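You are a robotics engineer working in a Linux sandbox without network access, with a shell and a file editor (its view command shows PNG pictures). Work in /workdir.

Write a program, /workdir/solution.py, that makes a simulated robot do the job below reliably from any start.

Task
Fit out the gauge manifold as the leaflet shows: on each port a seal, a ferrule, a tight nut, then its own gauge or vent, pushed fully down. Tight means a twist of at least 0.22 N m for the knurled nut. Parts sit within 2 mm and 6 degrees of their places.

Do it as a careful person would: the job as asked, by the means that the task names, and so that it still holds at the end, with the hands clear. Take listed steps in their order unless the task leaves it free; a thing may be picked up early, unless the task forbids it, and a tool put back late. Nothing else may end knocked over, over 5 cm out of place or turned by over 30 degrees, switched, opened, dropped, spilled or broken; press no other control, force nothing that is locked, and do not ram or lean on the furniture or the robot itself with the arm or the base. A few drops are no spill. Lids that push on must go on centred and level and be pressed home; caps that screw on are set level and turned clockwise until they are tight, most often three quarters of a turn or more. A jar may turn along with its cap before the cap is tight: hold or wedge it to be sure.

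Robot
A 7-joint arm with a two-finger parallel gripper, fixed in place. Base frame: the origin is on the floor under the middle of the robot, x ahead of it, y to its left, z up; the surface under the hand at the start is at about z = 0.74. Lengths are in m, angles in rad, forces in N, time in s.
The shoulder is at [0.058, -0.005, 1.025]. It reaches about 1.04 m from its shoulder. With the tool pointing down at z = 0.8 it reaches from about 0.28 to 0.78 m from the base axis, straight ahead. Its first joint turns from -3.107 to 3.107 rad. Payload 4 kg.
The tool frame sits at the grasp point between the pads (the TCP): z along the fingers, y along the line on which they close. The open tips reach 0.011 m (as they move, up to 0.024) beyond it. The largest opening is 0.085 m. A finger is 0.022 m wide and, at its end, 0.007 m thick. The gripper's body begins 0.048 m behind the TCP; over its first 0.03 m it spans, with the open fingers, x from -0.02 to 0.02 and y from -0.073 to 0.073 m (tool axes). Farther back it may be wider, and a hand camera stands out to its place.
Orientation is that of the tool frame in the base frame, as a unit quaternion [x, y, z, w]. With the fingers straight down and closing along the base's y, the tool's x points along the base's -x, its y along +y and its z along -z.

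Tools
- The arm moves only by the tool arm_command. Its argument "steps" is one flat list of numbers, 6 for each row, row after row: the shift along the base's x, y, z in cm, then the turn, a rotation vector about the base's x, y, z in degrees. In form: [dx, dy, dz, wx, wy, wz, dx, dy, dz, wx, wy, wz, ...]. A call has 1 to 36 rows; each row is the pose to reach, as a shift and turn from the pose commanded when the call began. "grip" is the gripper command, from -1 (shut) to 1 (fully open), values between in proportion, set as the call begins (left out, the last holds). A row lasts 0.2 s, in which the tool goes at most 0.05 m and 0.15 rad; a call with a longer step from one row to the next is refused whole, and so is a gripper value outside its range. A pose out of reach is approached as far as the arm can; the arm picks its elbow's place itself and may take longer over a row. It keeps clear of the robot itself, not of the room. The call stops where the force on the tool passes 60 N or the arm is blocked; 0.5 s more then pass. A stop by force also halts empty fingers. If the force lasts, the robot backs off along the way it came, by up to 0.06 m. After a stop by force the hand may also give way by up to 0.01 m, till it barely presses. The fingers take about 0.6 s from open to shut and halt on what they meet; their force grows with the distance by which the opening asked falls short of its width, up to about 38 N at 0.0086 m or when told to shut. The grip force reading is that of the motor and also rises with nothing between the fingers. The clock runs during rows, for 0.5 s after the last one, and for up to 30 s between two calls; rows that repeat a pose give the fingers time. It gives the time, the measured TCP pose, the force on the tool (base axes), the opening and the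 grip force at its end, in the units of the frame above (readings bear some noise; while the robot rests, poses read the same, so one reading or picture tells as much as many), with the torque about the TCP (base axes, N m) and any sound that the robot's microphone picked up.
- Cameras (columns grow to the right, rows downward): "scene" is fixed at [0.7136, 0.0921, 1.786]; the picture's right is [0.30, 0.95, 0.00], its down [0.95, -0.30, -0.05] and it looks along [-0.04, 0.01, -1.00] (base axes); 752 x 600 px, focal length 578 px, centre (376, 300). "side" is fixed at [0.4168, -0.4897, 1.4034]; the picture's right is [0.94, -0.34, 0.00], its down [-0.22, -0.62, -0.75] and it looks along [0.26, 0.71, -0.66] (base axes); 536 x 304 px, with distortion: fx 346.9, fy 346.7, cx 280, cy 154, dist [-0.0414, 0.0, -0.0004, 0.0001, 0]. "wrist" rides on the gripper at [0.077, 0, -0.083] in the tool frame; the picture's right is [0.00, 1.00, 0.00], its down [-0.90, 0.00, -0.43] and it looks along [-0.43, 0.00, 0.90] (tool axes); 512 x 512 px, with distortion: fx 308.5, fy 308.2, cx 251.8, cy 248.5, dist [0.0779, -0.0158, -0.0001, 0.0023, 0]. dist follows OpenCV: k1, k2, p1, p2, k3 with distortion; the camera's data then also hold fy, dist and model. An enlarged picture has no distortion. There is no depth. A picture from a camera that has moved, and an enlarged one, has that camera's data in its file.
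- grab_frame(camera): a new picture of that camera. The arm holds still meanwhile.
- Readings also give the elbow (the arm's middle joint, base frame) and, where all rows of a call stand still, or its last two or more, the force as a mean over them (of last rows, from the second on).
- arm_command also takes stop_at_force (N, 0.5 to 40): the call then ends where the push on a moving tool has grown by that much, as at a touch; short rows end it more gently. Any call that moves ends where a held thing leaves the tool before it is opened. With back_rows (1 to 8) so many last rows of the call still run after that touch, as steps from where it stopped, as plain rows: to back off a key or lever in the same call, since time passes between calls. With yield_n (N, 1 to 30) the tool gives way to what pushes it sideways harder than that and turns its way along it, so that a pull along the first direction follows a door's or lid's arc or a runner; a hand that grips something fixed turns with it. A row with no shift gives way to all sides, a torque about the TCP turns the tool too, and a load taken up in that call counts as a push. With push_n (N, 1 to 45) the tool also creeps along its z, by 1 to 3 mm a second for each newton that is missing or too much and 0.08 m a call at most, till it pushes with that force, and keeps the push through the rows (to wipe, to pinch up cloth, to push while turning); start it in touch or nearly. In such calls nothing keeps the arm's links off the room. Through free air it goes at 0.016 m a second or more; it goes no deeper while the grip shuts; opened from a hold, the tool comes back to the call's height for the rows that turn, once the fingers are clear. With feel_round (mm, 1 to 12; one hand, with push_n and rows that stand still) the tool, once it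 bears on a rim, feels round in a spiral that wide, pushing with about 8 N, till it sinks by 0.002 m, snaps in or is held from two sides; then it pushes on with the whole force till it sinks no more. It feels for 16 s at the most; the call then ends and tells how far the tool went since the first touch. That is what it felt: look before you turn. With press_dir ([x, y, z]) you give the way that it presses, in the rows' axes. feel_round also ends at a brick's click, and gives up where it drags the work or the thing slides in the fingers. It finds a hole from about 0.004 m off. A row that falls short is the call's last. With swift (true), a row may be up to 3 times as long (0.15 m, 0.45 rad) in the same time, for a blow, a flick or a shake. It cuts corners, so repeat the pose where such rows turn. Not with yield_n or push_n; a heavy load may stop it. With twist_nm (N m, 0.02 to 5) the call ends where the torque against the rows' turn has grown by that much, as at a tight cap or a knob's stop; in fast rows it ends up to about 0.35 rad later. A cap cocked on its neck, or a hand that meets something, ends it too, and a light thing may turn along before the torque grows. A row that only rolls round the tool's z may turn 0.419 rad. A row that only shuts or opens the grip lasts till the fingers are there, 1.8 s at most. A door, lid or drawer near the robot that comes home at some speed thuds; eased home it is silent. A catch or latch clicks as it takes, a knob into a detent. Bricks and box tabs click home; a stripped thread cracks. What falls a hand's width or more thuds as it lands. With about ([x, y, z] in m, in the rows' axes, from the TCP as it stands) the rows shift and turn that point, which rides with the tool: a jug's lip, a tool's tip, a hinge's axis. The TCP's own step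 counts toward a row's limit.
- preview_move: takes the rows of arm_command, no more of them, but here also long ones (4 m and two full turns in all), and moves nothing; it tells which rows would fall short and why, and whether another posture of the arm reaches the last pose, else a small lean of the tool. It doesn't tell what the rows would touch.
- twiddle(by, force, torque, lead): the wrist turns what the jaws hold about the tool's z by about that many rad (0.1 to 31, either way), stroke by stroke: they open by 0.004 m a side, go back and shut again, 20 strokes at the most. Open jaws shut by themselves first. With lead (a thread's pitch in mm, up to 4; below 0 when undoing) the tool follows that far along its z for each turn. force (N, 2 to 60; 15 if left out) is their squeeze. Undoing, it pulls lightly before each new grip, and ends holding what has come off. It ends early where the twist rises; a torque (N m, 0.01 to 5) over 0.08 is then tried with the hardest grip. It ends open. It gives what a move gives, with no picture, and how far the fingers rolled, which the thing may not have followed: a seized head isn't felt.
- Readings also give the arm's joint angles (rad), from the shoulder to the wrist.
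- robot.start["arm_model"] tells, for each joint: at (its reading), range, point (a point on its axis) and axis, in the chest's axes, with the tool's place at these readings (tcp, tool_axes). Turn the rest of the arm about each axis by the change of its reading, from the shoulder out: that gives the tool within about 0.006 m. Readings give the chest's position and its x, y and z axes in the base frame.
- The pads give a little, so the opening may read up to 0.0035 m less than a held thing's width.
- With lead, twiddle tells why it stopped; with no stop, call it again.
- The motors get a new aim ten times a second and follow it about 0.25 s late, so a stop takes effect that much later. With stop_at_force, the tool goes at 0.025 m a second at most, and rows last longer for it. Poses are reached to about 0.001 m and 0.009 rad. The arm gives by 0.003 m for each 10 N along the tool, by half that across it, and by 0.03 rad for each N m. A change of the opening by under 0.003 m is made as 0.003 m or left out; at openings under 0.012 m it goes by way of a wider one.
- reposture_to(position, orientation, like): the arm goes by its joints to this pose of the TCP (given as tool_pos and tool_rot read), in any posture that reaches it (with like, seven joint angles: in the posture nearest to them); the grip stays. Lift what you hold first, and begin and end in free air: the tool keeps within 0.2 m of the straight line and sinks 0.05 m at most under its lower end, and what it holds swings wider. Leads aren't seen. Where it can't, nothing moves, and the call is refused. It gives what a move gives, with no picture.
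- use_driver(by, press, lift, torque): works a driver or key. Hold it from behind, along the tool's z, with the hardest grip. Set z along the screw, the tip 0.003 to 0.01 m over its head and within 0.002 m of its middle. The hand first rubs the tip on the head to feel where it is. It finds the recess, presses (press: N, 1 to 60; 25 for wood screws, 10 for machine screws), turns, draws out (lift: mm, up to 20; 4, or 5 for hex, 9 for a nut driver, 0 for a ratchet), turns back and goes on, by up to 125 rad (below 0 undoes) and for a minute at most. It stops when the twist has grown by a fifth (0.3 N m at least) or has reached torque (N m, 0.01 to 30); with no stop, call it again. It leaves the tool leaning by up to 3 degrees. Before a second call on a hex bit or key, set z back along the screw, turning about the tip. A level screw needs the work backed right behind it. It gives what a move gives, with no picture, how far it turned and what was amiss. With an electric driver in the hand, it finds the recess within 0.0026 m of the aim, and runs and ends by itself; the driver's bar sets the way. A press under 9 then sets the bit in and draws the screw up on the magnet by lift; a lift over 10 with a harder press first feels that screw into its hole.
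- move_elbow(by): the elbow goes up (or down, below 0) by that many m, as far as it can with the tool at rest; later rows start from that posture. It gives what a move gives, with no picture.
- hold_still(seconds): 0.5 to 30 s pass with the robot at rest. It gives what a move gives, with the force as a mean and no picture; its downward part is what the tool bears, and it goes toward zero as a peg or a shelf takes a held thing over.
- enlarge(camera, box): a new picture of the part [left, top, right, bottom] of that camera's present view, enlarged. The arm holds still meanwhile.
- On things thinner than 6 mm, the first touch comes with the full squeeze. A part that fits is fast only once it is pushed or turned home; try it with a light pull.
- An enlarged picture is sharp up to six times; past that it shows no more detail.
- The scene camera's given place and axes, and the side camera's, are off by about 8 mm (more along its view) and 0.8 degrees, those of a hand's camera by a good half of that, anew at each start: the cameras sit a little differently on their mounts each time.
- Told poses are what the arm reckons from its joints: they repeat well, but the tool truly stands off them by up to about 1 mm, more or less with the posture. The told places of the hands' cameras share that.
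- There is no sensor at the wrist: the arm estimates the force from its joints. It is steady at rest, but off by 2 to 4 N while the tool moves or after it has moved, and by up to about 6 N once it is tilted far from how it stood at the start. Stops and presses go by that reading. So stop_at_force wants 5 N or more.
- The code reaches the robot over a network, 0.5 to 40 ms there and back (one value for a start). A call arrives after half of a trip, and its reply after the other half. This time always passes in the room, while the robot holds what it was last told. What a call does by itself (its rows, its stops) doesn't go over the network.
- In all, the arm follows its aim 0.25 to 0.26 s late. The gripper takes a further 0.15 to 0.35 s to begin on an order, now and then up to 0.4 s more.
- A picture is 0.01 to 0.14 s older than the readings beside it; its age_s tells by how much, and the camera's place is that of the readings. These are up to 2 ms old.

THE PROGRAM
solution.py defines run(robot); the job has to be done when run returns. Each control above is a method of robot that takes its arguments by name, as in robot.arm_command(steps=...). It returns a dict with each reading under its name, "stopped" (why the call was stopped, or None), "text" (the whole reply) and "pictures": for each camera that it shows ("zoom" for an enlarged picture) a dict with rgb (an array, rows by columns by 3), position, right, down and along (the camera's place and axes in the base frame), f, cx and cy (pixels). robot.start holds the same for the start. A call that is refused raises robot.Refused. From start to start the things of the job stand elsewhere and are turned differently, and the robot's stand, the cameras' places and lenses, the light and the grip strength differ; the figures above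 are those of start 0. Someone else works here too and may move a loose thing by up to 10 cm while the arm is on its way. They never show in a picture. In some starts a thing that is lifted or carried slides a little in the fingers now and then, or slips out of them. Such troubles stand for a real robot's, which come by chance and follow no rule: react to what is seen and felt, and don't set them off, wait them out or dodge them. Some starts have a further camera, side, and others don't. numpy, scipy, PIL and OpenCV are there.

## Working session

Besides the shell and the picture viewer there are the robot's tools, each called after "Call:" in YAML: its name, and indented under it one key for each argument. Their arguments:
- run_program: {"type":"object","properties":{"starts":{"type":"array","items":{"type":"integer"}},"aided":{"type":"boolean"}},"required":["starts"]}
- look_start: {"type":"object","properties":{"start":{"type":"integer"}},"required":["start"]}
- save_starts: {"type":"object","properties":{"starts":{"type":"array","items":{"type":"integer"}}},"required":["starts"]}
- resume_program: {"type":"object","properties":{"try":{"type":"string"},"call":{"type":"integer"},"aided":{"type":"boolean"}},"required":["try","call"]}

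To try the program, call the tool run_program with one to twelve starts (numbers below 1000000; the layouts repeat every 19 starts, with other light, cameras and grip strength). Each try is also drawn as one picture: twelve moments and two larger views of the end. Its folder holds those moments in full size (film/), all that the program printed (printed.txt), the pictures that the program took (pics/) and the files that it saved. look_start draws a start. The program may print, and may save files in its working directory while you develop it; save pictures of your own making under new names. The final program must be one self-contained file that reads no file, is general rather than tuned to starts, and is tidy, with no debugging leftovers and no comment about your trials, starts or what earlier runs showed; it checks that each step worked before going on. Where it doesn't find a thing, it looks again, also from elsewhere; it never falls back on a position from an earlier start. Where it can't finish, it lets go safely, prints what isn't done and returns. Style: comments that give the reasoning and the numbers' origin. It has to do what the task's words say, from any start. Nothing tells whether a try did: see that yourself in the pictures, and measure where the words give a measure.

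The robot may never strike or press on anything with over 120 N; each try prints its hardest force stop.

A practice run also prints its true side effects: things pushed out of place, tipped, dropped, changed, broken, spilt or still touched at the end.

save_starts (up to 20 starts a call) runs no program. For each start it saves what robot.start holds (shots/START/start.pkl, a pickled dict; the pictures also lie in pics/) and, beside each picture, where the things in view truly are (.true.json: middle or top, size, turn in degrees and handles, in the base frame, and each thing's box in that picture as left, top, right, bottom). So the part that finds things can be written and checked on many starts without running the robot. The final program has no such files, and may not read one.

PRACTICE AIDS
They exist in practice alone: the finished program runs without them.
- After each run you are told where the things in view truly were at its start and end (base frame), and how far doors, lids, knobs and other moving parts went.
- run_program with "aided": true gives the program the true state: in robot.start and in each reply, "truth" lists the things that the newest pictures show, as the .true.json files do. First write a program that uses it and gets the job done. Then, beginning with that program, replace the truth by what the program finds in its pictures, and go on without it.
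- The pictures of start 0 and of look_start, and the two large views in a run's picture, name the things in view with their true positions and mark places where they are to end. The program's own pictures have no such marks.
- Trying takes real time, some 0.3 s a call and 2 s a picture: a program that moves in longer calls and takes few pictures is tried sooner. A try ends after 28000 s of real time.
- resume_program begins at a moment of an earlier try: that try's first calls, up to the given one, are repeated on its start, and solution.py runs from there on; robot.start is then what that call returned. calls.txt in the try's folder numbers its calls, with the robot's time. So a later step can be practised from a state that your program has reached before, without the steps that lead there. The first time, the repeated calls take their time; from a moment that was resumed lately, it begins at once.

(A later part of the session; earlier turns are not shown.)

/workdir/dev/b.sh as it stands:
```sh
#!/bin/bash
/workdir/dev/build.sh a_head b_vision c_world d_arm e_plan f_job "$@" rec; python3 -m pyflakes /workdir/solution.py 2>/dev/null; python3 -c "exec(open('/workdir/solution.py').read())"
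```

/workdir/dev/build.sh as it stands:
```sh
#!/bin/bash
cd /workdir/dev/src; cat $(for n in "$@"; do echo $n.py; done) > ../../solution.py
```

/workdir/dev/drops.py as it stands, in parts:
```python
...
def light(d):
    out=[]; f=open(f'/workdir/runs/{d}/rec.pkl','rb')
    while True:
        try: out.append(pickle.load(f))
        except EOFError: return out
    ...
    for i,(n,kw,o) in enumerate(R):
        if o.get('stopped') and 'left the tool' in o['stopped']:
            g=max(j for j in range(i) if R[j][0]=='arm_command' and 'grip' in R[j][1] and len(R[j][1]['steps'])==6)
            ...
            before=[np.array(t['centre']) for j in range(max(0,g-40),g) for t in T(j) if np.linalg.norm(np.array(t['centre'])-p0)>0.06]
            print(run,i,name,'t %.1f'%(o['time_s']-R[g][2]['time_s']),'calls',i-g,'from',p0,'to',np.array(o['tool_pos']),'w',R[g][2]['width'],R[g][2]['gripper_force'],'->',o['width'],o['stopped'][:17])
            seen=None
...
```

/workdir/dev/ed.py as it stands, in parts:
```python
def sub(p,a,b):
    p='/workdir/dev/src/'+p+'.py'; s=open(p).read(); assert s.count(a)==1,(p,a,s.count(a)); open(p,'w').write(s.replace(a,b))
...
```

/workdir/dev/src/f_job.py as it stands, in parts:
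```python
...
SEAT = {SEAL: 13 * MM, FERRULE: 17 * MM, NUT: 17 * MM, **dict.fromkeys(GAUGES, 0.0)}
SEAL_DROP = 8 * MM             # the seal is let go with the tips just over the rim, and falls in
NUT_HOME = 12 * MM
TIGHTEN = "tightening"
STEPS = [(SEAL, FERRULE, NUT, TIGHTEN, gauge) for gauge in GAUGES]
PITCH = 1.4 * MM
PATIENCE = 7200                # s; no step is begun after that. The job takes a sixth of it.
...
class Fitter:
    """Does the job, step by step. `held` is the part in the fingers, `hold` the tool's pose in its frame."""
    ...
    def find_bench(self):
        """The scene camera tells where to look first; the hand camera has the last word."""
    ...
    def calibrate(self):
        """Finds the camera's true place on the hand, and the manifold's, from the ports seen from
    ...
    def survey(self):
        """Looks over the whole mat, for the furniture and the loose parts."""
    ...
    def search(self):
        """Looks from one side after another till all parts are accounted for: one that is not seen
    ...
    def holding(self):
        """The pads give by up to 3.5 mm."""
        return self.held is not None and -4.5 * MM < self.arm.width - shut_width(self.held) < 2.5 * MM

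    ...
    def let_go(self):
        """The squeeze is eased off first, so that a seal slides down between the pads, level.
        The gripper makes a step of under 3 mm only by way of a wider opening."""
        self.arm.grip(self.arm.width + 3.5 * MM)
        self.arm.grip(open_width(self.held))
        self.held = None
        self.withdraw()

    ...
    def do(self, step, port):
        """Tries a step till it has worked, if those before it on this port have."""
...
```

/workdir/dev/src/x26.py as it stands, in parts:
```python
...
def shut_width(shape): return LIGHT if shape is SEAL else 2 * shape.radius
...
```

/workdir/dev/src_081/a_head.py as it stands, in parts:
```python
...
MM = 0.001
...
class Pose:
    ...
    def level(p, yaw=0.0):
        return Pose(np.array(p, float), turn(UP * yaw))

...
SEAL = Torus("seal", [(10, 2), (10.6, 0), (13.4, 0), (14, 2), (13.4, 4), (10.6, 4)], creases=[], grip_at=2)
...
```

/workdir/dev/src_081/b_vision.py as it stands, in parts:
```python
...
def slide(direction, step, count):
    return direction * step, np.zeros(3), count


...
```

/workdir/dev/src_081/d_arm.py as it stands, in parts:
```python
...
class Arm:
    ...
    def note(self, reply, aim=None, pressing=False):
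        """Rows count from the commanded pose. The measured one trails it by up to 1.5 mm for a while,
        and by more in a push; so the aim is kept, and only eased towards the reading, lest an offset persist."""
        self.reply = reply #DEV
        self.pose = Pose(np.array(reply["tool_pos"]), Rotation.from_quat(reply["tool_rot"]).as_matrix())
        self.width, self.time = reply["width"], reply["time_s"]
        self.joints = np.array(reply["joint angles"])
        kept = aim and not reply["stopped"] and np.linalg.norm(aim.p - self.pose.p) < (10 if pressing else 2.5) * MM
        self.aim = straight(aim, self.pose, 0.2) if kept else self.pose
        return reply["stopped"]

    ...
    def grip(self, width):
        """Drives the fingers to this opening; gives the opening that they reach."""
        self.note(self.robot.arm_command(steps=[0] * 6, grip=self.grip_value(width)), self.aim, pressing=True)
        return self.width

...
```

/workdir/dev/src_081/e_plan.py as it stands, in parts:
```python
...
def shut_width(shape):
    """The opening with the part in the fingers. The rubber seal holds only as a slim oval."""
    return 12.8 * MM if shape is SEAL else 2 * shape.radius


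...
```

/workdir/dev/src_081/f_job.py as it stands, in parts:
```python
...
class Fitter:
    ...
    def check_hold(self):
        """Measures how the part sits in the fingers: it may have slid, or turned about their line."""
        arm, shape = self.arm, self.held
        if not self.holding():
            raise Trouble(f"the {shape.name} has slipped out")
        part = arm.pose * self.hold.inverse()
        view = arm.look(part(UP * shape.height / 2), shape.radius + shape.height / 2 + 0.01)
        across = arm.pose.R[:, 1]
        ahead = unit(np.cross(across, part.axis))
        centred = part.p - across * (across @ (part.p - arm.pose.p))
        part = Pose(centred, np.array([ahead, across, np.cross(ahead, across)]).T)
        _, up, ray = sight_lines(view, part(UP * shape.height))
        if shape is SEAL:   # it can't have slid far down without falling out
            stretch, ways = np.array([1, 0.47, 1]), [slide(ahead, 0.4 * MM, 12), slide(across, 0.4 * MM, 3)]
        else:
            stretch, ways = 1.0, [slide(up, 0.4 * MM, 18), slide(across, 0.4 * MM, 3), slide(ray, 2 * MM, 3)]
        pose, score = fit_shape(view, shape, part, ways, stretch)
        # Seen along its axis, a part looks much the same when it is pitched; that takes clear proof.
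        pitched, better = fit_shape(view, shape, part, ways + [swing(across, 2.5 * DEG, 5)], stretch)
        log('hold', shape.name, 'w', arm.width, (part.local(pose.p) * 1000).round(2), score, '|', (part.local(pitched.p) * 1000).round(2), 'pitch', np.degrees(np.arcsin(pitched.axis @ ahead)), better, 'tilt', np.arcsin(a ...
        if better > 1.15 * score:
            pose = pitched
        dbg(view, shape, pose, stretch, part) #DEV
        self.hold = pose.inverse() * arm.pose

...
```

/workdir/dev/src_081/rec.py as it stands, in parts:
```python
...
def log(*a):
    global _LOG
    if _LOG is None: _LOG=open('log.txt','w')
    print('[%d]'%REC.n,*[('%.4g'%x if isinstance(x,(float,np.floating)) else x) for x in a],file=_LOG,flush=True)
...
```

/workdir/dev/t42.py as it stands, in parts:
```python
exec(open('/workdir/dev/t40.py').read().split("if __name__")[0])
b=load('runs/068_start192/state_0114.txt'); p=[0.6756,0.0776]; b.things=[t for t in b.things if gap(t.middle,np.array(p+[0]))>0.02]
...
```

Call:
run_program:
  starts: [227,228,229,230,231,232]
  aided: true

```text
start 227: the program ran to its end; ended at 157 s after 96 calls; force stops 0; side effects: none; picture: runs/091_start227/film.png
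truly, at the start (base frame, m): rubber seal middle [0.701, -0.187, 0.757], turned -102.0 degrees; brass ferrule middle [0.516, 0.282, 0.745], turned 55.0 degrees; thermal gauge middle [0.877, 0.398, 0.794], turned 172.0 degrees; rubber seal middle [0.713, -0.129, 0.757], turned -102.0 degrees; brass ferrule middle [0.473, 0.198, 0.745], turned 87.0 degrees; thermocouple gauge middle [0.717, 0.548, 0.793], turned -31.0 degrees; rubber seal middle [0.642, -0.175, 0.757], turned -102.0 degrees; brass ferrule middle [0.484, 0.392, 0.745], turned 139.0 degrees; cold cathode gauge middle [0.564, 0.197, 0.795], turned -106.0 degrees; rubber seal middle [0.655, -0.117, 0.757], turned -102.0 degrees; brass ferrule middle [0.805, 0.418, 0.745], turned 121.0 degrees; vent fitting middle [0.722, 0.137, 0.786], turned -58.0 degrees; knurled nut middle [0.579, 0.106, 0.749], turned 151.0 degrees; knurled nut middle [0.791, -0.284, 0.749], turned 143.0 degrees; knurled nut middle [0.567, -0.133, 0.749], turned 129.0 degrees; knurled nut middle [0.507, 0.058, 0.749], turned 46.0 degrees
truly, at the end (base frame, m): rubber seal middle [0.685, 0.07, 0.811], turned -100.0 degrees; brass ferrule middle [0.516, 0.282, 0.745], turned 55.0 degrees; thermal gauge middle [0.877, 0.398, 0.794], turned 172.0 degrees; rubber seal middle [0.685, 0.15, 0.811], turned -100.0 degrees; brass ferrule middle [0.473, 0.198, 0.745], turned 87.0 degrees; thermocouple gauge middle [0.717, 0.548, 0.793], turned -31.0 degrees; rubber seal middle [0.685, -0.01, 0.811], turned -100.0 degrees; brass ferrule middle [0.484, 0.392, 0.745], turned 139.0 degrees; cold cathode gauge middle [0.564, 0.197, 0.795], turned -106.0 degrees; rubber seal middle [0.685, 0.23, 0.811], turned -105.0 degrees; brass ferrule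 middle [0.805, 0.418, 0.745], turned 121.0 degrees; vent fitting middle [0.722, 0.137, 0.786], turned -58.0 degrees; knurled nut middle [0.579, 0.106, 0.749], turned 151.0 degrees; knurled nut middle [0.791, -0.284, 0.749], turned 143.0 degrees; knurled nut middle [0.567, -0.133, 0.749], turned 129.0 degrees; knurled nut middle [0.507, 0.058, 0.749], turned 46.0 degrees
calls 96 wall 167

start 228: the program ran to its end; ended at 159 s after 96 calls; force stops 0; side effects: none; picture: runs/091_start228/film.png
truly, at the start (base frame, m): rubber seal middle [0.741, -0.128, 0.757], turned -98.0 degrees; brass ferrule middle [0.728, 0.136, 0.745], turned 113.0 degrees; thermal gauge middle [0.585, 0.206, 0.794], turned 79.0 degrees; rubber seal middle [0.749, -0.069, 0.757], turned -98.0 degrees; brass ferrule middle [0.511, 0.061, 0.745], turned -15.0 degrees; thermocouple gauge middle [0.634, 0.291, 0.793], turned 178.0 degrees; rubber seal middle [0.682, -0.12, 0.757], turned -98.0 degrees; brass ferrule middle [0.571, 0.437, 0.745], turned 134.0 degrees; cold cathode gauge middle [0.795, 0.562, 0.795], turned -150.0 degrees; rubber seal middle [0.69, -0.061, 0.757], turned -98.0 degrees; brass ferrule middle [0.554, 0.274, 0.745], turned 85.0 degrees; vent fitting middle [0.812, 0.394, 0.786], turned 4.0 degrees; knurled nut middle [0.581, 0.083, 0.749], turned 25.0 degrees; knurled nut middle [0.777, 0.028, 0.749], turned -146.0 degrees; knurled nut middle [0.786, 0.15, 0.749], turned -101.0 degrees; knurled nut middle [0.575, -0.137, 0.749], turned -13.0 degrees
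truly, at the end (base frame, m): rubber seal middle [0.685, 0.2, 0.811], turned -80.0 degrees; brass ferrule middle [0.728, 0.136, 0.745], turned 113.0 degrees; thermal gauge middle [0.585, 0.206, 0.794], turned 79.0 degrees; rubber seal middle [0.685, 0.04, 0.811], turned -100.0 degrees; brass ferrule middle [0.511, 0.061, 0.745], turned -15.0 degrees; thermocouple gauge middle [0.634, 0.291, 0.793], turned 178.0 degrees; rubber seal middle [0.685, 0.12, 0.811], turned -89.0 degrees; brass ferrule middle [0.571, 0.437, 0.745], turned 134.0 degrees; cold cathode gauge middle [0.795, 0.562, 0.795], turned -150.0 degrees; rubber seal middle [0.685, 0.28, 0.811], turned -36.0 degrees; brass ferrule middle [0.554, 0.274, 0.745], turned 85.0 degrees; vent fitting middle [0.812, 0.394, 0.786], turned 4.0 degrees; knurled nut middle [0.581, 0.083, 0.749], turned 25.0 degrees; knurled nut middle [0.777, 0.028, 0.749], turned -146.0 degrees; knurled nut middle [0.786, 0.15, 0.749], turned -101.0 degrees; knurled nut middle [0.575, -0.137, 0.749], turned -13.0 degrees
calls 96 wall 174

start 229: the program ran to its end; ended at 162 s after 96 calls; force stops 0; side effects: none; picture: runs/091_start229/film.png
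truly, at the start (base frame, m): rubber seal middle [0.644, -0.123, 0.757], turned -124.0 degrees; brass ferrule middle [0.633, 0.076, 0.745], turned -145.0 degrees; thermal gauge middle [0.671, 0.284, 0.794], turned 43.0 degrees; rubber seal middle [0.678, -0.073, 0.757], turned -124.0 degrees; brass ferrule middle [0.687, 0.142, 0.745], turned -100.0 degrees; thermocouple gauge middle [0.766, 0.567, 0.793], turned 91.0 degrees; rubber seal middle [0.595, -0.089, 0.757], turned -124.0 degrees; brass ferrule middle [0.452, 0.607, 0.745], turned 88.0 degrees; cold cathode gauge middle [0.625, 0.462, 0.795], turned -105.0 degrees; rubber seal middle [0.629, -0.039, 0.757], turned -124.0 degrees; brass ferrule middle [0.418, 0.119, 0.745], turned -125.0 degrees; vent fitting middle [0.402, 0.415, 0.786], turned 146.0 degrees; knurled nut middle [0.474, 0.449, 0.749], turned -63.0 degrees; knurled nut middle [0.496, 0.269, 0.749], turned -69.0 degrees; knurled nut middle [0.459, -0.074, 0.749], turned -170.0 degrees; knurled nut middle [0.423, 0.013, 0.749], turned 77.0 degrees
truly, at the end (base frame, m): rubber seal middle [0.585, 0.38, 0.811], turned -70.0 degrees; brass ferrule middle [0.633, 0.076, 0.745], turned -145.0 degrees; thermal gauge middle [0.671, 0.284, 0.794], turned 43.0 degrees; rubber seal middle [0.585, 0.3, 0.811], turned -80.0 degrees; brass ferrule middle [0.687, 0.142, 0.745], turned -100.0 degrees; thermocouple gauge middle [0.766, 0.567, 0.793], turned 91.0 degrees; rubber seal middle [0.585, 0.219, 0.811], turned -80.0 degrees; brass ferrule middle [0.452, 0.607, 0.745], turned 88.0 degrees; cold cathode gauge middle [0.625, 0.462, 0.795], turned -105.0 degrees; rubber seal middle [0.585, 0.14, 0.811], turned -89.0 degrees; brass ferrule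 middle [0.418, 0.119, 0.745], turned -125.0 degrees; vent fitting middle [0.402, 0.415, 0.786], turned 146.0 degrees; knurled nut middle [0.474, 0.449, 0.749], turned -63.0 degrees; knurled nut middle [0.496, 0.269, 0.749], turned -69.0 degrees; knurled nut middle [0.459, -0.074, 0.749], turned -170.0 degrees; knurled nut middle [0.423, 0.013, 0.749], turned 77.0 degrees
calls 96 wall 175

start 230: the program ran to its end; ended at 158 s after 96 calls; force stops 0; side effects: none; picture: runs/091_start230/film.png
truly, at the start (base frame, m): rubber seal middle [0.702, -0.128, 0.757], turned -98.0 degrees; brass ferrule middle [0.422, 0.264, 0.745], turned 147.0 degrees; thermal gauge middle [0.691, 0.646, 0.794], turned 3.0 degrees; rubber seal middle [0.711, -0.069, 0.757], turned -98.0 degrees; brass ferrule middle [0.572, -0.065, 0.745], turned 161.0 degrees; thermocouple gauge middle [0.518, 0.265, 0.793], turned 33.0 degrees; rubber seal middle [0.643, -0.12, 0.757], turned -98.0 degrees; brass ferrule middle [0.468, 0.203, 0.745], turned 25.0 degrees; cold cathode gauge middle [0.809, 0.632, 0.795], turned 105.0 degrees; rubber seal middle [0.651, -0.06, 0.757], turned -98.0 degrees; brass ferrule middle [0.553, 0.412, 0.745], turned 172.0 degrees; vent fitting middle [0.542, 0.216, 0.754], turned 111.0 degrees; knurled nut middle [0.58, 0.026, 0.749], turned 101.0 degrees; knurled nut middle [0.726, 0.014, 0.749], turned 23.0 degrees; knurled nut middle [0.495, 0.12, 0.749], turned 173.0 degrees; knurled nut middle [0.542, -0.195, 0.749], turned 93.0 degrees
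truly, at the end (base frame, m): rubber seal middle [0.635, 0.33, 0.811], turned -72.0 degrees; brass ferrule middle [0.422, 0.264, 0.745], turned 147.0 degrees; thermal gauge middle [0.691, 0.646, 0.794], turned 3.0 degrees; rubber seal middle [0.635, 0.17, 0.811], turned -92.0 degrees; brass ferrule middle [0.572, -0.065, 0.745], turned 161.0 degrees; thermocouple gauge middle [0.518, 0.265, 0.793], turned 33.0 degrees; rubber seal middle [0.635, 0.249, 0.811], turned -81.0 degrees; brass ferrule middle [0.468, 0.203, 0.745], turned 25.0 degrees; cold cathode gauge middle [0.809, 0.632, 0.795], turned 105.0 degrees; rubber seal middle [0.635, 0.09, 0.811], turned -90.0 degrees; brass ferrule middle [0.553, 0.412, 0.745], turned 172.0 degrees; vent fitting middle [0.542, 0.216, 0.754], turned 111.0 degrees; knurled nut middle [0.58, 0.026, 0.749], turned 101.0 degrees; knurled nut middle [0.726, 0.014, 0.749], turned 23.0 degrees; knurled nut middle [0.495, 0.12, 0.749], turned 173.0 degrees; knurled nut middle [0.542, -0.195, 0.749], turned 93.0 degrees
calls 96 wall 169

start 231: the program ran to its end; ended at 155 s after 96 calls; force stops 0; side effects: none; picture: runs/091_start231/film.png
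truly, at the start (base frame, m): rubber seal middle [0.357, -0.568, 0.757], turned -114.0 degrees; brass ferrule middle [0.44, -0.596, 0.745], turned -49.0 degrees; thermal gauge middle [0.844, -0.1, 0.794], turned 40.0 degrees; rubber seal middle [0.381, -0.514, 0.757], turned -114.0 degrees; brass ferrule middle [0.663, -0.26, 0.745], turned -14.0 degrees; thermocouple gauge middle [0.506, -0.257, 0.793], turned -128.0 degrees; rubber seal middle [0.302, -0.544, 0.757], turned -114.0 degrees; brass ferrule middle [0.503, -0.17, 0.745], turned 84.0 degrees; cold cathode gauge middle [0.614, -0.118, 0.795], turned -138.0 degrees; rubber seal middle [0.326, -0.489, 0.757], turned -114.0 degrees; brass ferrule middle [0.677, 0.014, 0.745], turned 135.0 degrees; vent fitting middle [0.6, -0.395, 0.786], turned -26.0 degrees; knurled nut middle [0.475, -0.321, 0.749], turned 120.0 degrees; knurled nut middle [0.403, -0.253, 0.749], turned -31.0 degrees; knurled nut middle [0.344, -0.369, 0.749], turned 110.0 degrees; knurled nut middle [0.256, -0.398, 0.749], turned -4.0 degrees
truly, at the end (base frame, m): rubber seal middle [0.498, -0.399, 0.811], turned -116.0 degrees; brass ferrule middle [0.44, -0.596, 0.745], turned -49.0 degrees; thermal gauge middle [0.844, -0.1, 0.794], turned 40.0 degrees; rubber seal middle [0.612, -0.286, 0.811], turned -26.0 degrees; brass ferrule middle [0.663, -0.26, 0.745], turned -14.0 degrees; thermocouple gauge middle [0.506, -0.257, 0.793], turned -128.0 degrees; rubber seal middle [0.555, -0.343, 0.811], turned -119.0 degrees; brass ferrule middle [0.503, -0.17, 0.745], turned 84.0 degrees; cold cathode gauge middle [0.614, -0.118, 0.795], turned -138.0 degrees; rubber seal middle [0.442, -0.456, 0.811], turned -118.0 degrees;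 brass ferrule middle [0.677, 0.014, 0.745], turned 135.0 degrees; vent fitting middle [0.6, -0.395, 0.786], turned -26.0 degrees; knurled nut middle [0.475, -0.321, 0.749], turned 120.0 degrees; knurled nut middle [0.403, -0.253, 0.749], turned -31.0 degrees; knurled nut middle [0.344, -0.369, 0.749], turned 110.0 degrees; knurled nut middle [0.256, -0.398, 0.749], turned -4.0 degrees
calls 96 wall 163

start 232: the program ran to its end; ended at 154 s after 96 calls; force stops 0; side effects: none; picture: runs/091_start232/film.png
truly, at the start (base frame, m): rubber seal middle [0.579, -0.179, 0.757], turned -79.0 degrees; brass ferrule middle [0.411, 0.183, 0.745], turned 1.0 degrees; thermal gauge middle [0.39, 0.252, 0.794], turned -89.0 degrees; rubber seal middle [0.568, -0.12, 0.757], turned -79.0 degrees; brass ferrule middle [0.688, 0.05, 0.745], turned -10.0 degrees; thermocouple gauge middle [0.471, 0.529, 0.793], turned 74.0 degrees; rubber seal middle [0.52, -0.19, 0.757], turned -79.0 degrees; brass ferrule middle [0.354, 0.002, 0.745], turned -81.0 degrees; cold cathode gauge middle [0.56, 0.429, 0.795], turned 167.0 degrees; rubber seal middle [0.509, -0.131, 0.757], turned -79.0 degrees; brass ferrule middle [0.436, 0.057, 0.745], turned -11.0 degrees; vent fitting middle [0.491, 0.051, 0.786], turned -114.0 degrees; knurled nut middle [0.425, -0.111, 0.749], turned -78.0 degrees; knurled nut middle [0.682, -0.07, 0.749], turned -85.0 degrees; knurled nut middle [0.489, 0.174, 0.749], turned 140.0 degrees; knurled nut middle [0.479, -0.035, 0.749], turned -76.0 degrees
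truly, at the end (base frame, m): rubber seal middle [0.585, 0.07, 0.811], turned -80.0 degrees; brass ferrule middle [0.411, 0.183, 0.745], turned 1.0 degrees; thermal gauge middle [0.39, 0.252, 0.794], turned -89.0 degrees; rubber seal middle [0.585, 0.23, 0.811], turned -81.0 degrees; brass ferrule middle [0.688, 0.05, 0.745], turned -10.0 degrees; thermocouple gauge middle [0.471, 0.529, 0.793], turned 74.0 degrees; rubber seal middle [0.585, 0.15, 0.811], turned -79.0 degrees; brass ferrule middle [0.354, 0.002, 0.745], turned -81.0 degrees; cold cathode gauge middle [0.56, 0.429, 0.795], turned 167.0 degrees; rubber seal middle [0.585, -0.01, 0.811], turned -79.0 degrees; brass ferrule middle [0.436, 0.057, 0.745], turned -11.0 degrees; vent fitting middle [0.491, 0.051, 0.786], turned -114.0 degrees; knurled nut middle [0.425, -0.111, 0.749], turned -78.0 degrees; knurled nut middle [0.682, -0.07, 0.749], turned -85.0 degrees; knurled nut middle [0.489, 0.174, 0.749], turned 140.0 degrees; knurled nut middle [0.479, -0.035, 0.749], turned -76.0 degrees
calls 96 wall 161
```

```bash
cd /workdir; for r in $(ls -d runs/*_start22[7-9] runs/*_start23[0-2]); do echo $r; grep -h "DROP\|TROUBLE\|\] grip\|hold seal" $r/log.txt | sed 's/ | .*pitch/ pitch/' | cut -c1-130; done
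```

```text
runs/091_start227
[37] grip 0.0188 2.3 [0.8 0.1 0.2]
[40] hold seal w 0.0188 [-0.1 -0.7  0. ] 4.206 pitch 0.3125 4.244 tilt 0 TRUE [-0.5 -0.7 -0.2] tilt 0
[47] DROP 18.8 [-0.5 -0.1 -0.4] [(0.811, 0)]
[53] grip 0.0184 1.4 [ 0.  -1.   0.5]
[56] hold seal w 0.0184 [-0.01 -0.34 -0.  ] 4.05 pitch 1.094 4.367 tilt 0.2167 TRUE [-0.9 -0.4  0. ] tilt 0
[63] DROP 18.4 [-1.2  0.3 -0.1] [(0.811, 0)]
[69] grip 0.018 1.5 [ 0.2 -1.   2.7]
[72] hold seal w 0.018 [-0.16 -0.84  0.  ] 4.11 pitch 1.172 4.523 tilt 0.01135 TRUE [-0.6 -0.6 -0.6] tilt 0
[79] DROP 18 [ 0.1 -0.   0.3] [(0.811, 0)]
[85] grip 0.0184 1.5 [ 0.  -0.6  1.5]
[88] hold seal w 0.0184 [-0.54 -0.27  0.  ] 3.669 pitch 1.25 4.062 tilt -0.139 TRUE [-0.7 -0.4 -0.8] tilt 0
[95] DROP 18.4 [ 1.   0.1 -0.1] [(0.811, 0)]
runs/091_start228
[37] grip 0.0165 3.4 [ 2.3 -0.4  0.3]
[40] hold seal w 0.0165 [-0.48  0.7   0.  ] 2.258 pitch 1.016 2.402 tilt 0.1066 TRUE [-0.1  0.5 -0.3] tilt 0
[47] DROP 16.5 [0.7 0.3 0. ] [(0.811, 0)]
[53] grip 0.0168 4.3 [ 1.3 -1.5  0.2]
[56] hold seal w 0.0168 [-0.3   0.54  0.  ] 2.696 pitch 0.7813 2.747 tilt -0.09847 TRUE [-0.4 -0.1 -0.4] tilt 0
[63] DROP 16.8 [ 1.   1.3 -0.3] [(0.811, 0)]
[69] grip 0.0193 1.8 [ 1.  -0.5 -0.1]
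[72] hold seal w 0.0193 [-0.02 -0.11 -0.  ] 3.35 pitch 0.8594 3.517 tilt 0.2229 TRUE [-0.  -0.1 -0.8] tilt 0
[79] DROP 19.3 [ 0.1  0.1 -0.2] [(0.811, 0)]
[85] grip 0.0188 2.2 [ 2.9 -0.6  0.4]
[88] hold seal w 0.0188 [-0.07  0.34  0.  ] 2.857 pitch 1.484 3.194 tilt 0.00252 TRUE [-0.4  0.5  0.1] tilt 0
[95] DROP 18.8 [-1.1  0.7 -0.1] [(0.811, 0)]
runs/091_start229
[37] grip 0.0188 2.3 [-0.4 -0.4  0.9]
[40] hold seal w 0.0188 [0.21 0.43 0.  ] 4.107 pitch 0.7812 4.37 tilt 0.1192 TRUE [ 0.3 -0.8 -0.5] tilt 0
[47] DROP 19.1 [-0.  -0.2 -0.1] [(0.811, 0)]
[53] grip 0.0183 1.8 [-0.8  0.8  0.8]
[56] hold seal w 0.0183 [0.58 0.64 0.  ] 4.845 pitch 1.25 5.584 tilt -0.1259 TRUE [ 0.6  0.1 -0.3] tilt 0
[63] DROP 18.3 [-0.9  1.4 -0.6] [(0.811, 0)]
[69] grip 0.0191 1.9 [1.3 0.3 1.7]
[72] hold seal w 0.0191 [ 0.95  0.83 -0.  ] 3.9 pitch 0.3125 3.951 tilt 0.1027 TRUE [0.7 0.5 0.2] tilt 0
[79] DROP 19.1 [-0.6 -0.2  0.4] [(0.811, 0)]
[85] grip 0.0188 1.7 [ 0.4  0.1 -1. ]
[88] hold seal w 0.0188 [0.4  0.68 0.  ] 5.188 pitch 1.094 5.694 tilt -0.1135 TRUE [ 0.5 -0.5  0.3] tilt 0
[95] DROP 18.8 [ 1.5 -0.6  0.3] [(0.811, 0)]
runs/091_start230
[37] grip 0.0189 1.8 [-1.6 -0.2  1.1]
[40] hold seal w 0.0189 [ 0.46  0.7  -0.  ] 3.532 pitch 0.8594 3.746 tilt 0.2522 TRUE [ 0.3 -0.5  0.1] tilt 0
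[47] DROP 18.9 [-0.6 -0.3  0.3] [(0.811, 0)]
[53] grip 0.0189 2 [ 0.1 -1.4 -1. ]
[56] hold seal w 0.0189 [-0.05  0.58 -0.  ] 3.664 pitch 1.25 4.175 tilt 0.2364 TRUE [ 0.3 -0.3  0. ] tilt 0
[63] DROP 18.9 [0.1 1.9 0.1] [(0.811, 0)]
[69] grip 0.0173 2.1 [-1.  -1.7  0.5]
[72] hold seal w 0.0173 [ 0.43  0.25 -0.  ] 2.241 pitch 1.406 2.719 tilt -0.1145 TRUE [ 1.  -0.2  0. ] tilt 0
[79] DROP 17.3 [ 0.1 -0.  -0.3] [(0.811, 0)]
[85] grip 0.0192 1.7 [ 1.1  0.3 -1.3]
[88] hold seal w 0.0192 [ 0.4   0.71 -0.  ] 3.921 pitch 0.7813 4.245 tilt 0.09011 TRUE [ 0.5 -0.4 -0.6] tilt 0
[95] DROP 19.2 [0.2 1.7 0.2] [(0.811, 0)]
runs/091_start231
[37] grip 0.0189 1.9 [ 0.4 -1.7  0.1]
[40] hold seal w 0.0189 [-0.29  0.69  0.  ] 4.379 pitch 0.7812 4.525 tilt -0.08716 TRUE [-0.4 -0.6 -0.1] tilt 0
[47] DROP 18.9 [-0.3 -0.2 -0.4] [(0.811, 0)]
[53] grip 0.0185 1.9 [ 0.6 -1.2  1. ]
[56] hold seal w 0.0185 [-0.29  0.72 -0.  ] 4.465 pitch 1.406 4.833 tilt -0.1371 TRUE [-0.2 -0.8 -0.3] tilt 0
[63] DROP 18.5 [ 1.3 -1.  -0.3] [(0.811, 0)]
[69] grip 0.017 2.5 [1.3 0.3 1.5]
[72] hold seal w 0.017 [-0.4   0.34  0.  ] 2.683 pitch 1.875 2.998 tilt 0.04954 TRUE [-0.7 -0.7 -0.5] tilt 0
[79] DROP 17 [-0.1  0.3 -0. ] [(0.811, 0)]
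[85] grip 0.0189 2.2 [ 0.8 -0.6  2.8]
[88] hold seal w 0.0189 [ 0.5   0.65 -0.  ] 3.588 pitch 0.7031 3.701 tilt 0.2731 TRUE [ 0.6 -0.7 -0.7] tilt 0
[95] DROP 18.9 [ 0.9 -0.3 -0.1] [(0.811, 0)]
runs/091_start232
[37] grip 0.0188 1.8 [ 0.6 -1.7 -0.5]
[40] hold seal w 0.0188 [-0.16  0.76 -0.  ] 4.31 pitch 1.094 4.671 tilt -0.1241 TRUE [-0.5  0.1 -0.8] tilt 0
[47] DROP 18.8 [-0.   0.2 -0.5] [(0.811, 0)]
[53] grip 0.0184 1.5 [ 0.5 -1.4 -0.3]
[56] hold seal w 0.0184 [0.49 0.51 0.  ] 4.65 pitch 1.562 5.24 tilt -0.0102 TRUE [ 0.5 -0.  -0.1] tilt 0
[63] DROP 18.4 [-1.  -1.1 -0.5] [(0.811, 0)]
[69] grip 0.0168 3.2 [ 0.2 -1.9 -0.2]
[72] hold seal w 0.0168 [ 0.07  0.09 -0.  ] 2.927 pitch 1.328 3.272 tilt -0.009974 TRUE [ 0.   0.4 -0.4] tilt 0
[79] DROP 16.8 [-0.3  0.1 -0.1] [(0.811, 0)]
[85] grip 0.0188 1.7 [ 0.4 -1.5  0.6]
[88] hold seal w 0.0192 [0.02 0.74 0.  ] 4.361 pitch 0.8594 4.553 tilt -0.2283 TRUE [-0.6  0.2  0.2] tilt 0
[95] DROP 19.2 [-1.8  0.5 -0.2] [(0.811, 0)]
```

```bash
cd /workdir; cat > dev/t48.py <<'E'
import sys; sys.path.insert(0,'dev')
from drops import *
held=[];empty=[]
for f in sorted(glob.glob(f'runs/{sys.argv[1]}_start*/log.txt')):
    R=light(f.split('/')[1])
    for n,kw,o in R:
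        if 'width' not in o or not o.get('tool_pos'): continue
        w=o['width']
        if 0.015<w<0.0215: held.append((o['gripper_force'],w*1000))
        elif w>0.03: empty.append(o['gripper_force'])
h=np.array(held); print(len(h),np.percentile(h[:,0],[0,1,5,50,100]),np.percentile(h[:,1],[0,1,50,99,100])); print(len(empty),np.percentile(empty,[50,99,99.9,100]))
E
python3 dev/t48.py 091; python3 - <<'E'
import sys; sys.path.insert(0,'/workdir/dev')
import os; os.chdir('/workdir')
from drops import *
# force read with nothing between the fingers, after a slip
for f in sorted(glob.glob('runs/0[5-8]*_start*/log.txt')):
    run=f.split('/')[1]
    try: R=light(run)
    except Exception: continue
    for i,(n,kw,o) in enumerate(R):
        if o.get('stopped') and 'left the tool' in o['stopped']:
            print(run[4:].replace('start',''),o['width'],o['gripper_force'],end=' | ')
E
grep -n "shut_width\|holding" dev/src/[a-f]_*.py | cut -c1-170
```

```text
120 [0.8   1.019 1.1   1.9   4.5  ] [16.5 16.5 18.8 19.3 19.3]
222 [0.1 0.2 0.2 0.2]
109 0.0228 0.0 | 112 0.018 0.0 | 112 0.0196 0.1 | 112 0.0299 0.0 | 112 0.05 0.0 | 112 0.0508 0.8 | 113 0.0321 0.0 | 118 0.0185 0.2 | 119 0.0165 0.0 | 121 0.0165 0.0 | 122 0.032 0.1 | 125 0.0319 1.0 | 125 0.0319 0.1 | 125 0.0407 0.1 | 129 0.0036 0.0 | 129 0.0173 0.0 | 130 0.0192 0.1 | 130 0.0324 0.0 | 131 0.0411 0.0 | 140 0.0044 0.1 | 1008 0.0227 0.1 | 145 0.0288 0.0 | 145 0.0256 0.0 | 150 0.0248 0.1 | 154 0.03 0.2 | 154 0.0312 0.0 | 155 0.0316 0.1 | 155 0.0324 0.0 | 155 0.03 0.0 | 157 0.0044 0.0 | 157 0.0048 0.0 | 157 0.0027 0.1 | 171 0.0028 0.0 | 178 0.03 0.1 | 181 0.0187 0.1 | 1019 0.0332 0.0 | 1019 0.0325 0.1 | 9 0.0184 0.1 | 192 0.0163 0.1 | 194 0.0048 0.1 | 194 0.0013 0.0 | 197 0.0185 0.0 | 197 0.0316 0.1 | 197 0.032 0.0 | 202 0.0031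 0.0 | 204 0.0041 0.1 | 197 0.0179 0.1 | 202 0.0028 0.1 | 205 0.0185 0.1 | 205 0.0195 0.0 | 206 0.0041 0.1 | 206 0.0032 2.4 | 207 0.0161 0.0 | 207 0.0 22.6 | 211 0.03 0.0 | 211 0.0319 0.0 | 211 0.03 0.1 | 212 0.0255 0.0 | 214 0.0189 0.2 | 220 0.0032 0.0 | 1043 0.0161 0.0 | 1044 0.0319 0.0 | dev/src/e_plan.py:14:def shut_width(shape):
dev/src/e_plan.py:30:    R, tip = attitude(0, tilt), tip_length(shut_width(shape))
dev/src/e_plan.py:73:    empty, full = hand_spheres(open_width(shape)), loaded(shut_width(shape), shape, hold)
dev/src/e_plan.py:105:                paths[-1].append(np.vstack([goal(hand_spheres(shut_width(shape))[0]), above(full[0])]))
dev/src/f_job.py:323:        arm.grip(shut_width(shape) - 9 * MM)   # 9 mm short gives the full force
dev/src/f_job.py:326:        if not self.holding():
dev/src/f_job.py:335:    def holding(self):
dev/src/f_job.py:337:        return self.held is not None and -4.5 * MM < self.arm.width - shut_width(self.held) < 2.5 * MM
dev/src/f_job.py:348:        if not self.holding():
dev/src/f_job.py:358:            stretch, ways = np.array([1, shut_width(SEAL) / (2 * SEAL.radius) + 0.013, 1]), [slide(ahead, 0.4 * MM, 12), slide(across, 0.4 * MM, 3)]
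dev/src/f_job.py:422:        if self.holding() and arm.pose.p[2] - goal.p[2] > allowed:
dev/src/f_job.py:425:        if not self.holding() or arm.pose.p[2] - goal.p[2] > allowed or gap(arm.pose.p, goal.p) > 5 * MM:
dev/src/f_job.py:552:        if MM < arm.grip(0) < shape.height + 2 * MM or -1.7 * MM < arm.width - shut_width(shape) < 5 * MM:
dev/src/f_job.py:695:        if self.held and not self.holding():
```

```bash
cd /workdir; cp dev/src_081/f_job.py dev/src/f_job.py; cat dev/ed.py; python3 - <<'E'
import sys; sys.path.insert(0,'dev')
from ed import *
sub('e_plan','"""The opening with the part in the fingers. The rubber seal holds only as a slim oval."""','"""The opening with the fingers shut on the part; they squeeze the rubber seal to a slim oval."""')
sub('f_job','''SEAL_DROP = 8 * MM             # the seal is let go with the tips just over the rim, and falls in
''','''SEAL_DROP = 8 * MM             # the seal is let go with the tips just over the rim, and falls in
# At this opening the seal's own spring holds it, with 2 N; from 21 mm on it falls out. Squeezed much
# slimmer than the port's 20 mm bore, it would land on its two ends only, and might roll over.
SEAL_GRIP = 17.5 * MM
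''')
sub('f_job','''        arm.grip(shut_width(shape) - 9 * MM)   # 9 mm short gives the full force
''','''        arm.grip(SEAL_GRIP if shape is SEAL else shut_width(shape) - 9 * MM)   # 9 mm short gives the full force
''')
sub('f_job','''        """The pads give by up to 3.5 mm."""
''','''        """The pads give by up to 3.5 mm. A seal shows only in the motor's force, which idles at 0.2 N."""
        if self.held is SEAL:
            return self.arm.width > 2 * SEAL.height and self.arm.squeeze > 0.45
''')
sub('f_job','''            stretch, ways = np.array([1, 0.47, 1]), [slide(ahead, 0.4 * MM, 12), slide(across, 0.4 * MM, 3)]
''','''            stretch = np.array([1, arm.width / (2 * shape.radius), 1])
            ways = [slide(ahead, 0.4 * MM, 12), slide(across, 0.4 * MM, 3)]
''')
sub('f_job','''        """The squeeze is eased off first, so that a seal slides down between the pads, level.
''','''        """The fingers open a little first, and guide the part as it settles.
''')
sub('d_arm','''        self.width, self.time = reply["width"], reply["time_s"]
''','''        self.width, self.squeeze, self.time = reply["width"], reply["gripper_force"], reply["time_s"]
''')
E
cat dev/src/x13.py; cat dev/src/x23.py; grep -h "plan seal" runs/0[5-8]*/log.txt | grep -o "tilt [-0-9.]*" | sort | uniq -c | sort -rn | head; grep -l "left the tool" runs/0[3-8]*/printed.txt | sed 's/.*start//; s/\/.*//' | sort -n | uniq | tr '\n' ' '
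```

```text
def sub(p,a,b):
    p='/workdir/dev/src/'+p+'.py'; s=open(p).read(); assert s.count(a)==1,(p,a,s.count(a)); open(p,'w').write(s.replace(a,b))
def span(p,a,z,b):
    p='/workdir/dev/src/'+p+'.py'; s=open(p).read(); assert s.count(a)==1,(p,a,s.count(a)); i=s.index(a); j=s.index(z,i) if z else len(s); open(p,'w').write(s[:i]+b+s[j:])

def _work(self):
    if self.bench is None:
        self.find_bench(); self.calibrate(); self.survey(); self.search()
    for port in range(4): self.do(SEAL, port)
Fitter.work = _work
_take = Fitter.take
def _dropping_take(f, shape, seat, ignore=(), near=None):
    rng = f.__dict__.setdefault('rng', np.random.default_rng(int(f.robot.start['pictures']['scene']['rgb'].sum())))
    count = f.__dict__.setdefault('dropped', {})
    _take(f, shape, seat, ignore, near)
    if ignore and count.get(shape, 0) < (2 if shape is SEAL else 1) and rng.random() < 0.6:
        count[shape] = count.get(shape, 0) + 1
        arm = f.arm; share = rng.uniform(0.2, 1)
        f.travel(between(arm.pose, f.approach(seat, ignore).hover, share))
        log('TEST DROP', shape.name, share, arm.pose.p)
        arm.grip(open_width(shape) + 0.01); f.robot.hold_still(seconds=1); arm.grip(max(0, shut_width(shape) - 9 * MM))
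        raise Trouble('test drop')
Fitter.take = _dropping_take
_do = Fitter.do
def _limited_do(f, step, port):
    if step is NUT and (FERRULE, port) in f.done and REC.n < 800 or step in (SEAL, FERRULE) and REC.n < 800: _do(f, step, port)
Fitter.do = _limited_do
Fitter.clear_ports = lambda f: None
    894 tilt 0
      4 tilt 40
      3 tilt -40
      1 tilt 10
1038 1043 1044 
```

```bash
cd /workdir; cat > dev/src/x13.py <<'E'

def _work(self):
    self.find_bench(); self.calibrate(); self.survey(); self.search()
    for port in range(4): self.do(SEAL, port)
    self.done |= {(s, p) for p, ss in enumerate(STEPS) for s in ss[1:]}
Fitter.work = _work
E
dev/b.sh x13
```

```text
(no output)
```

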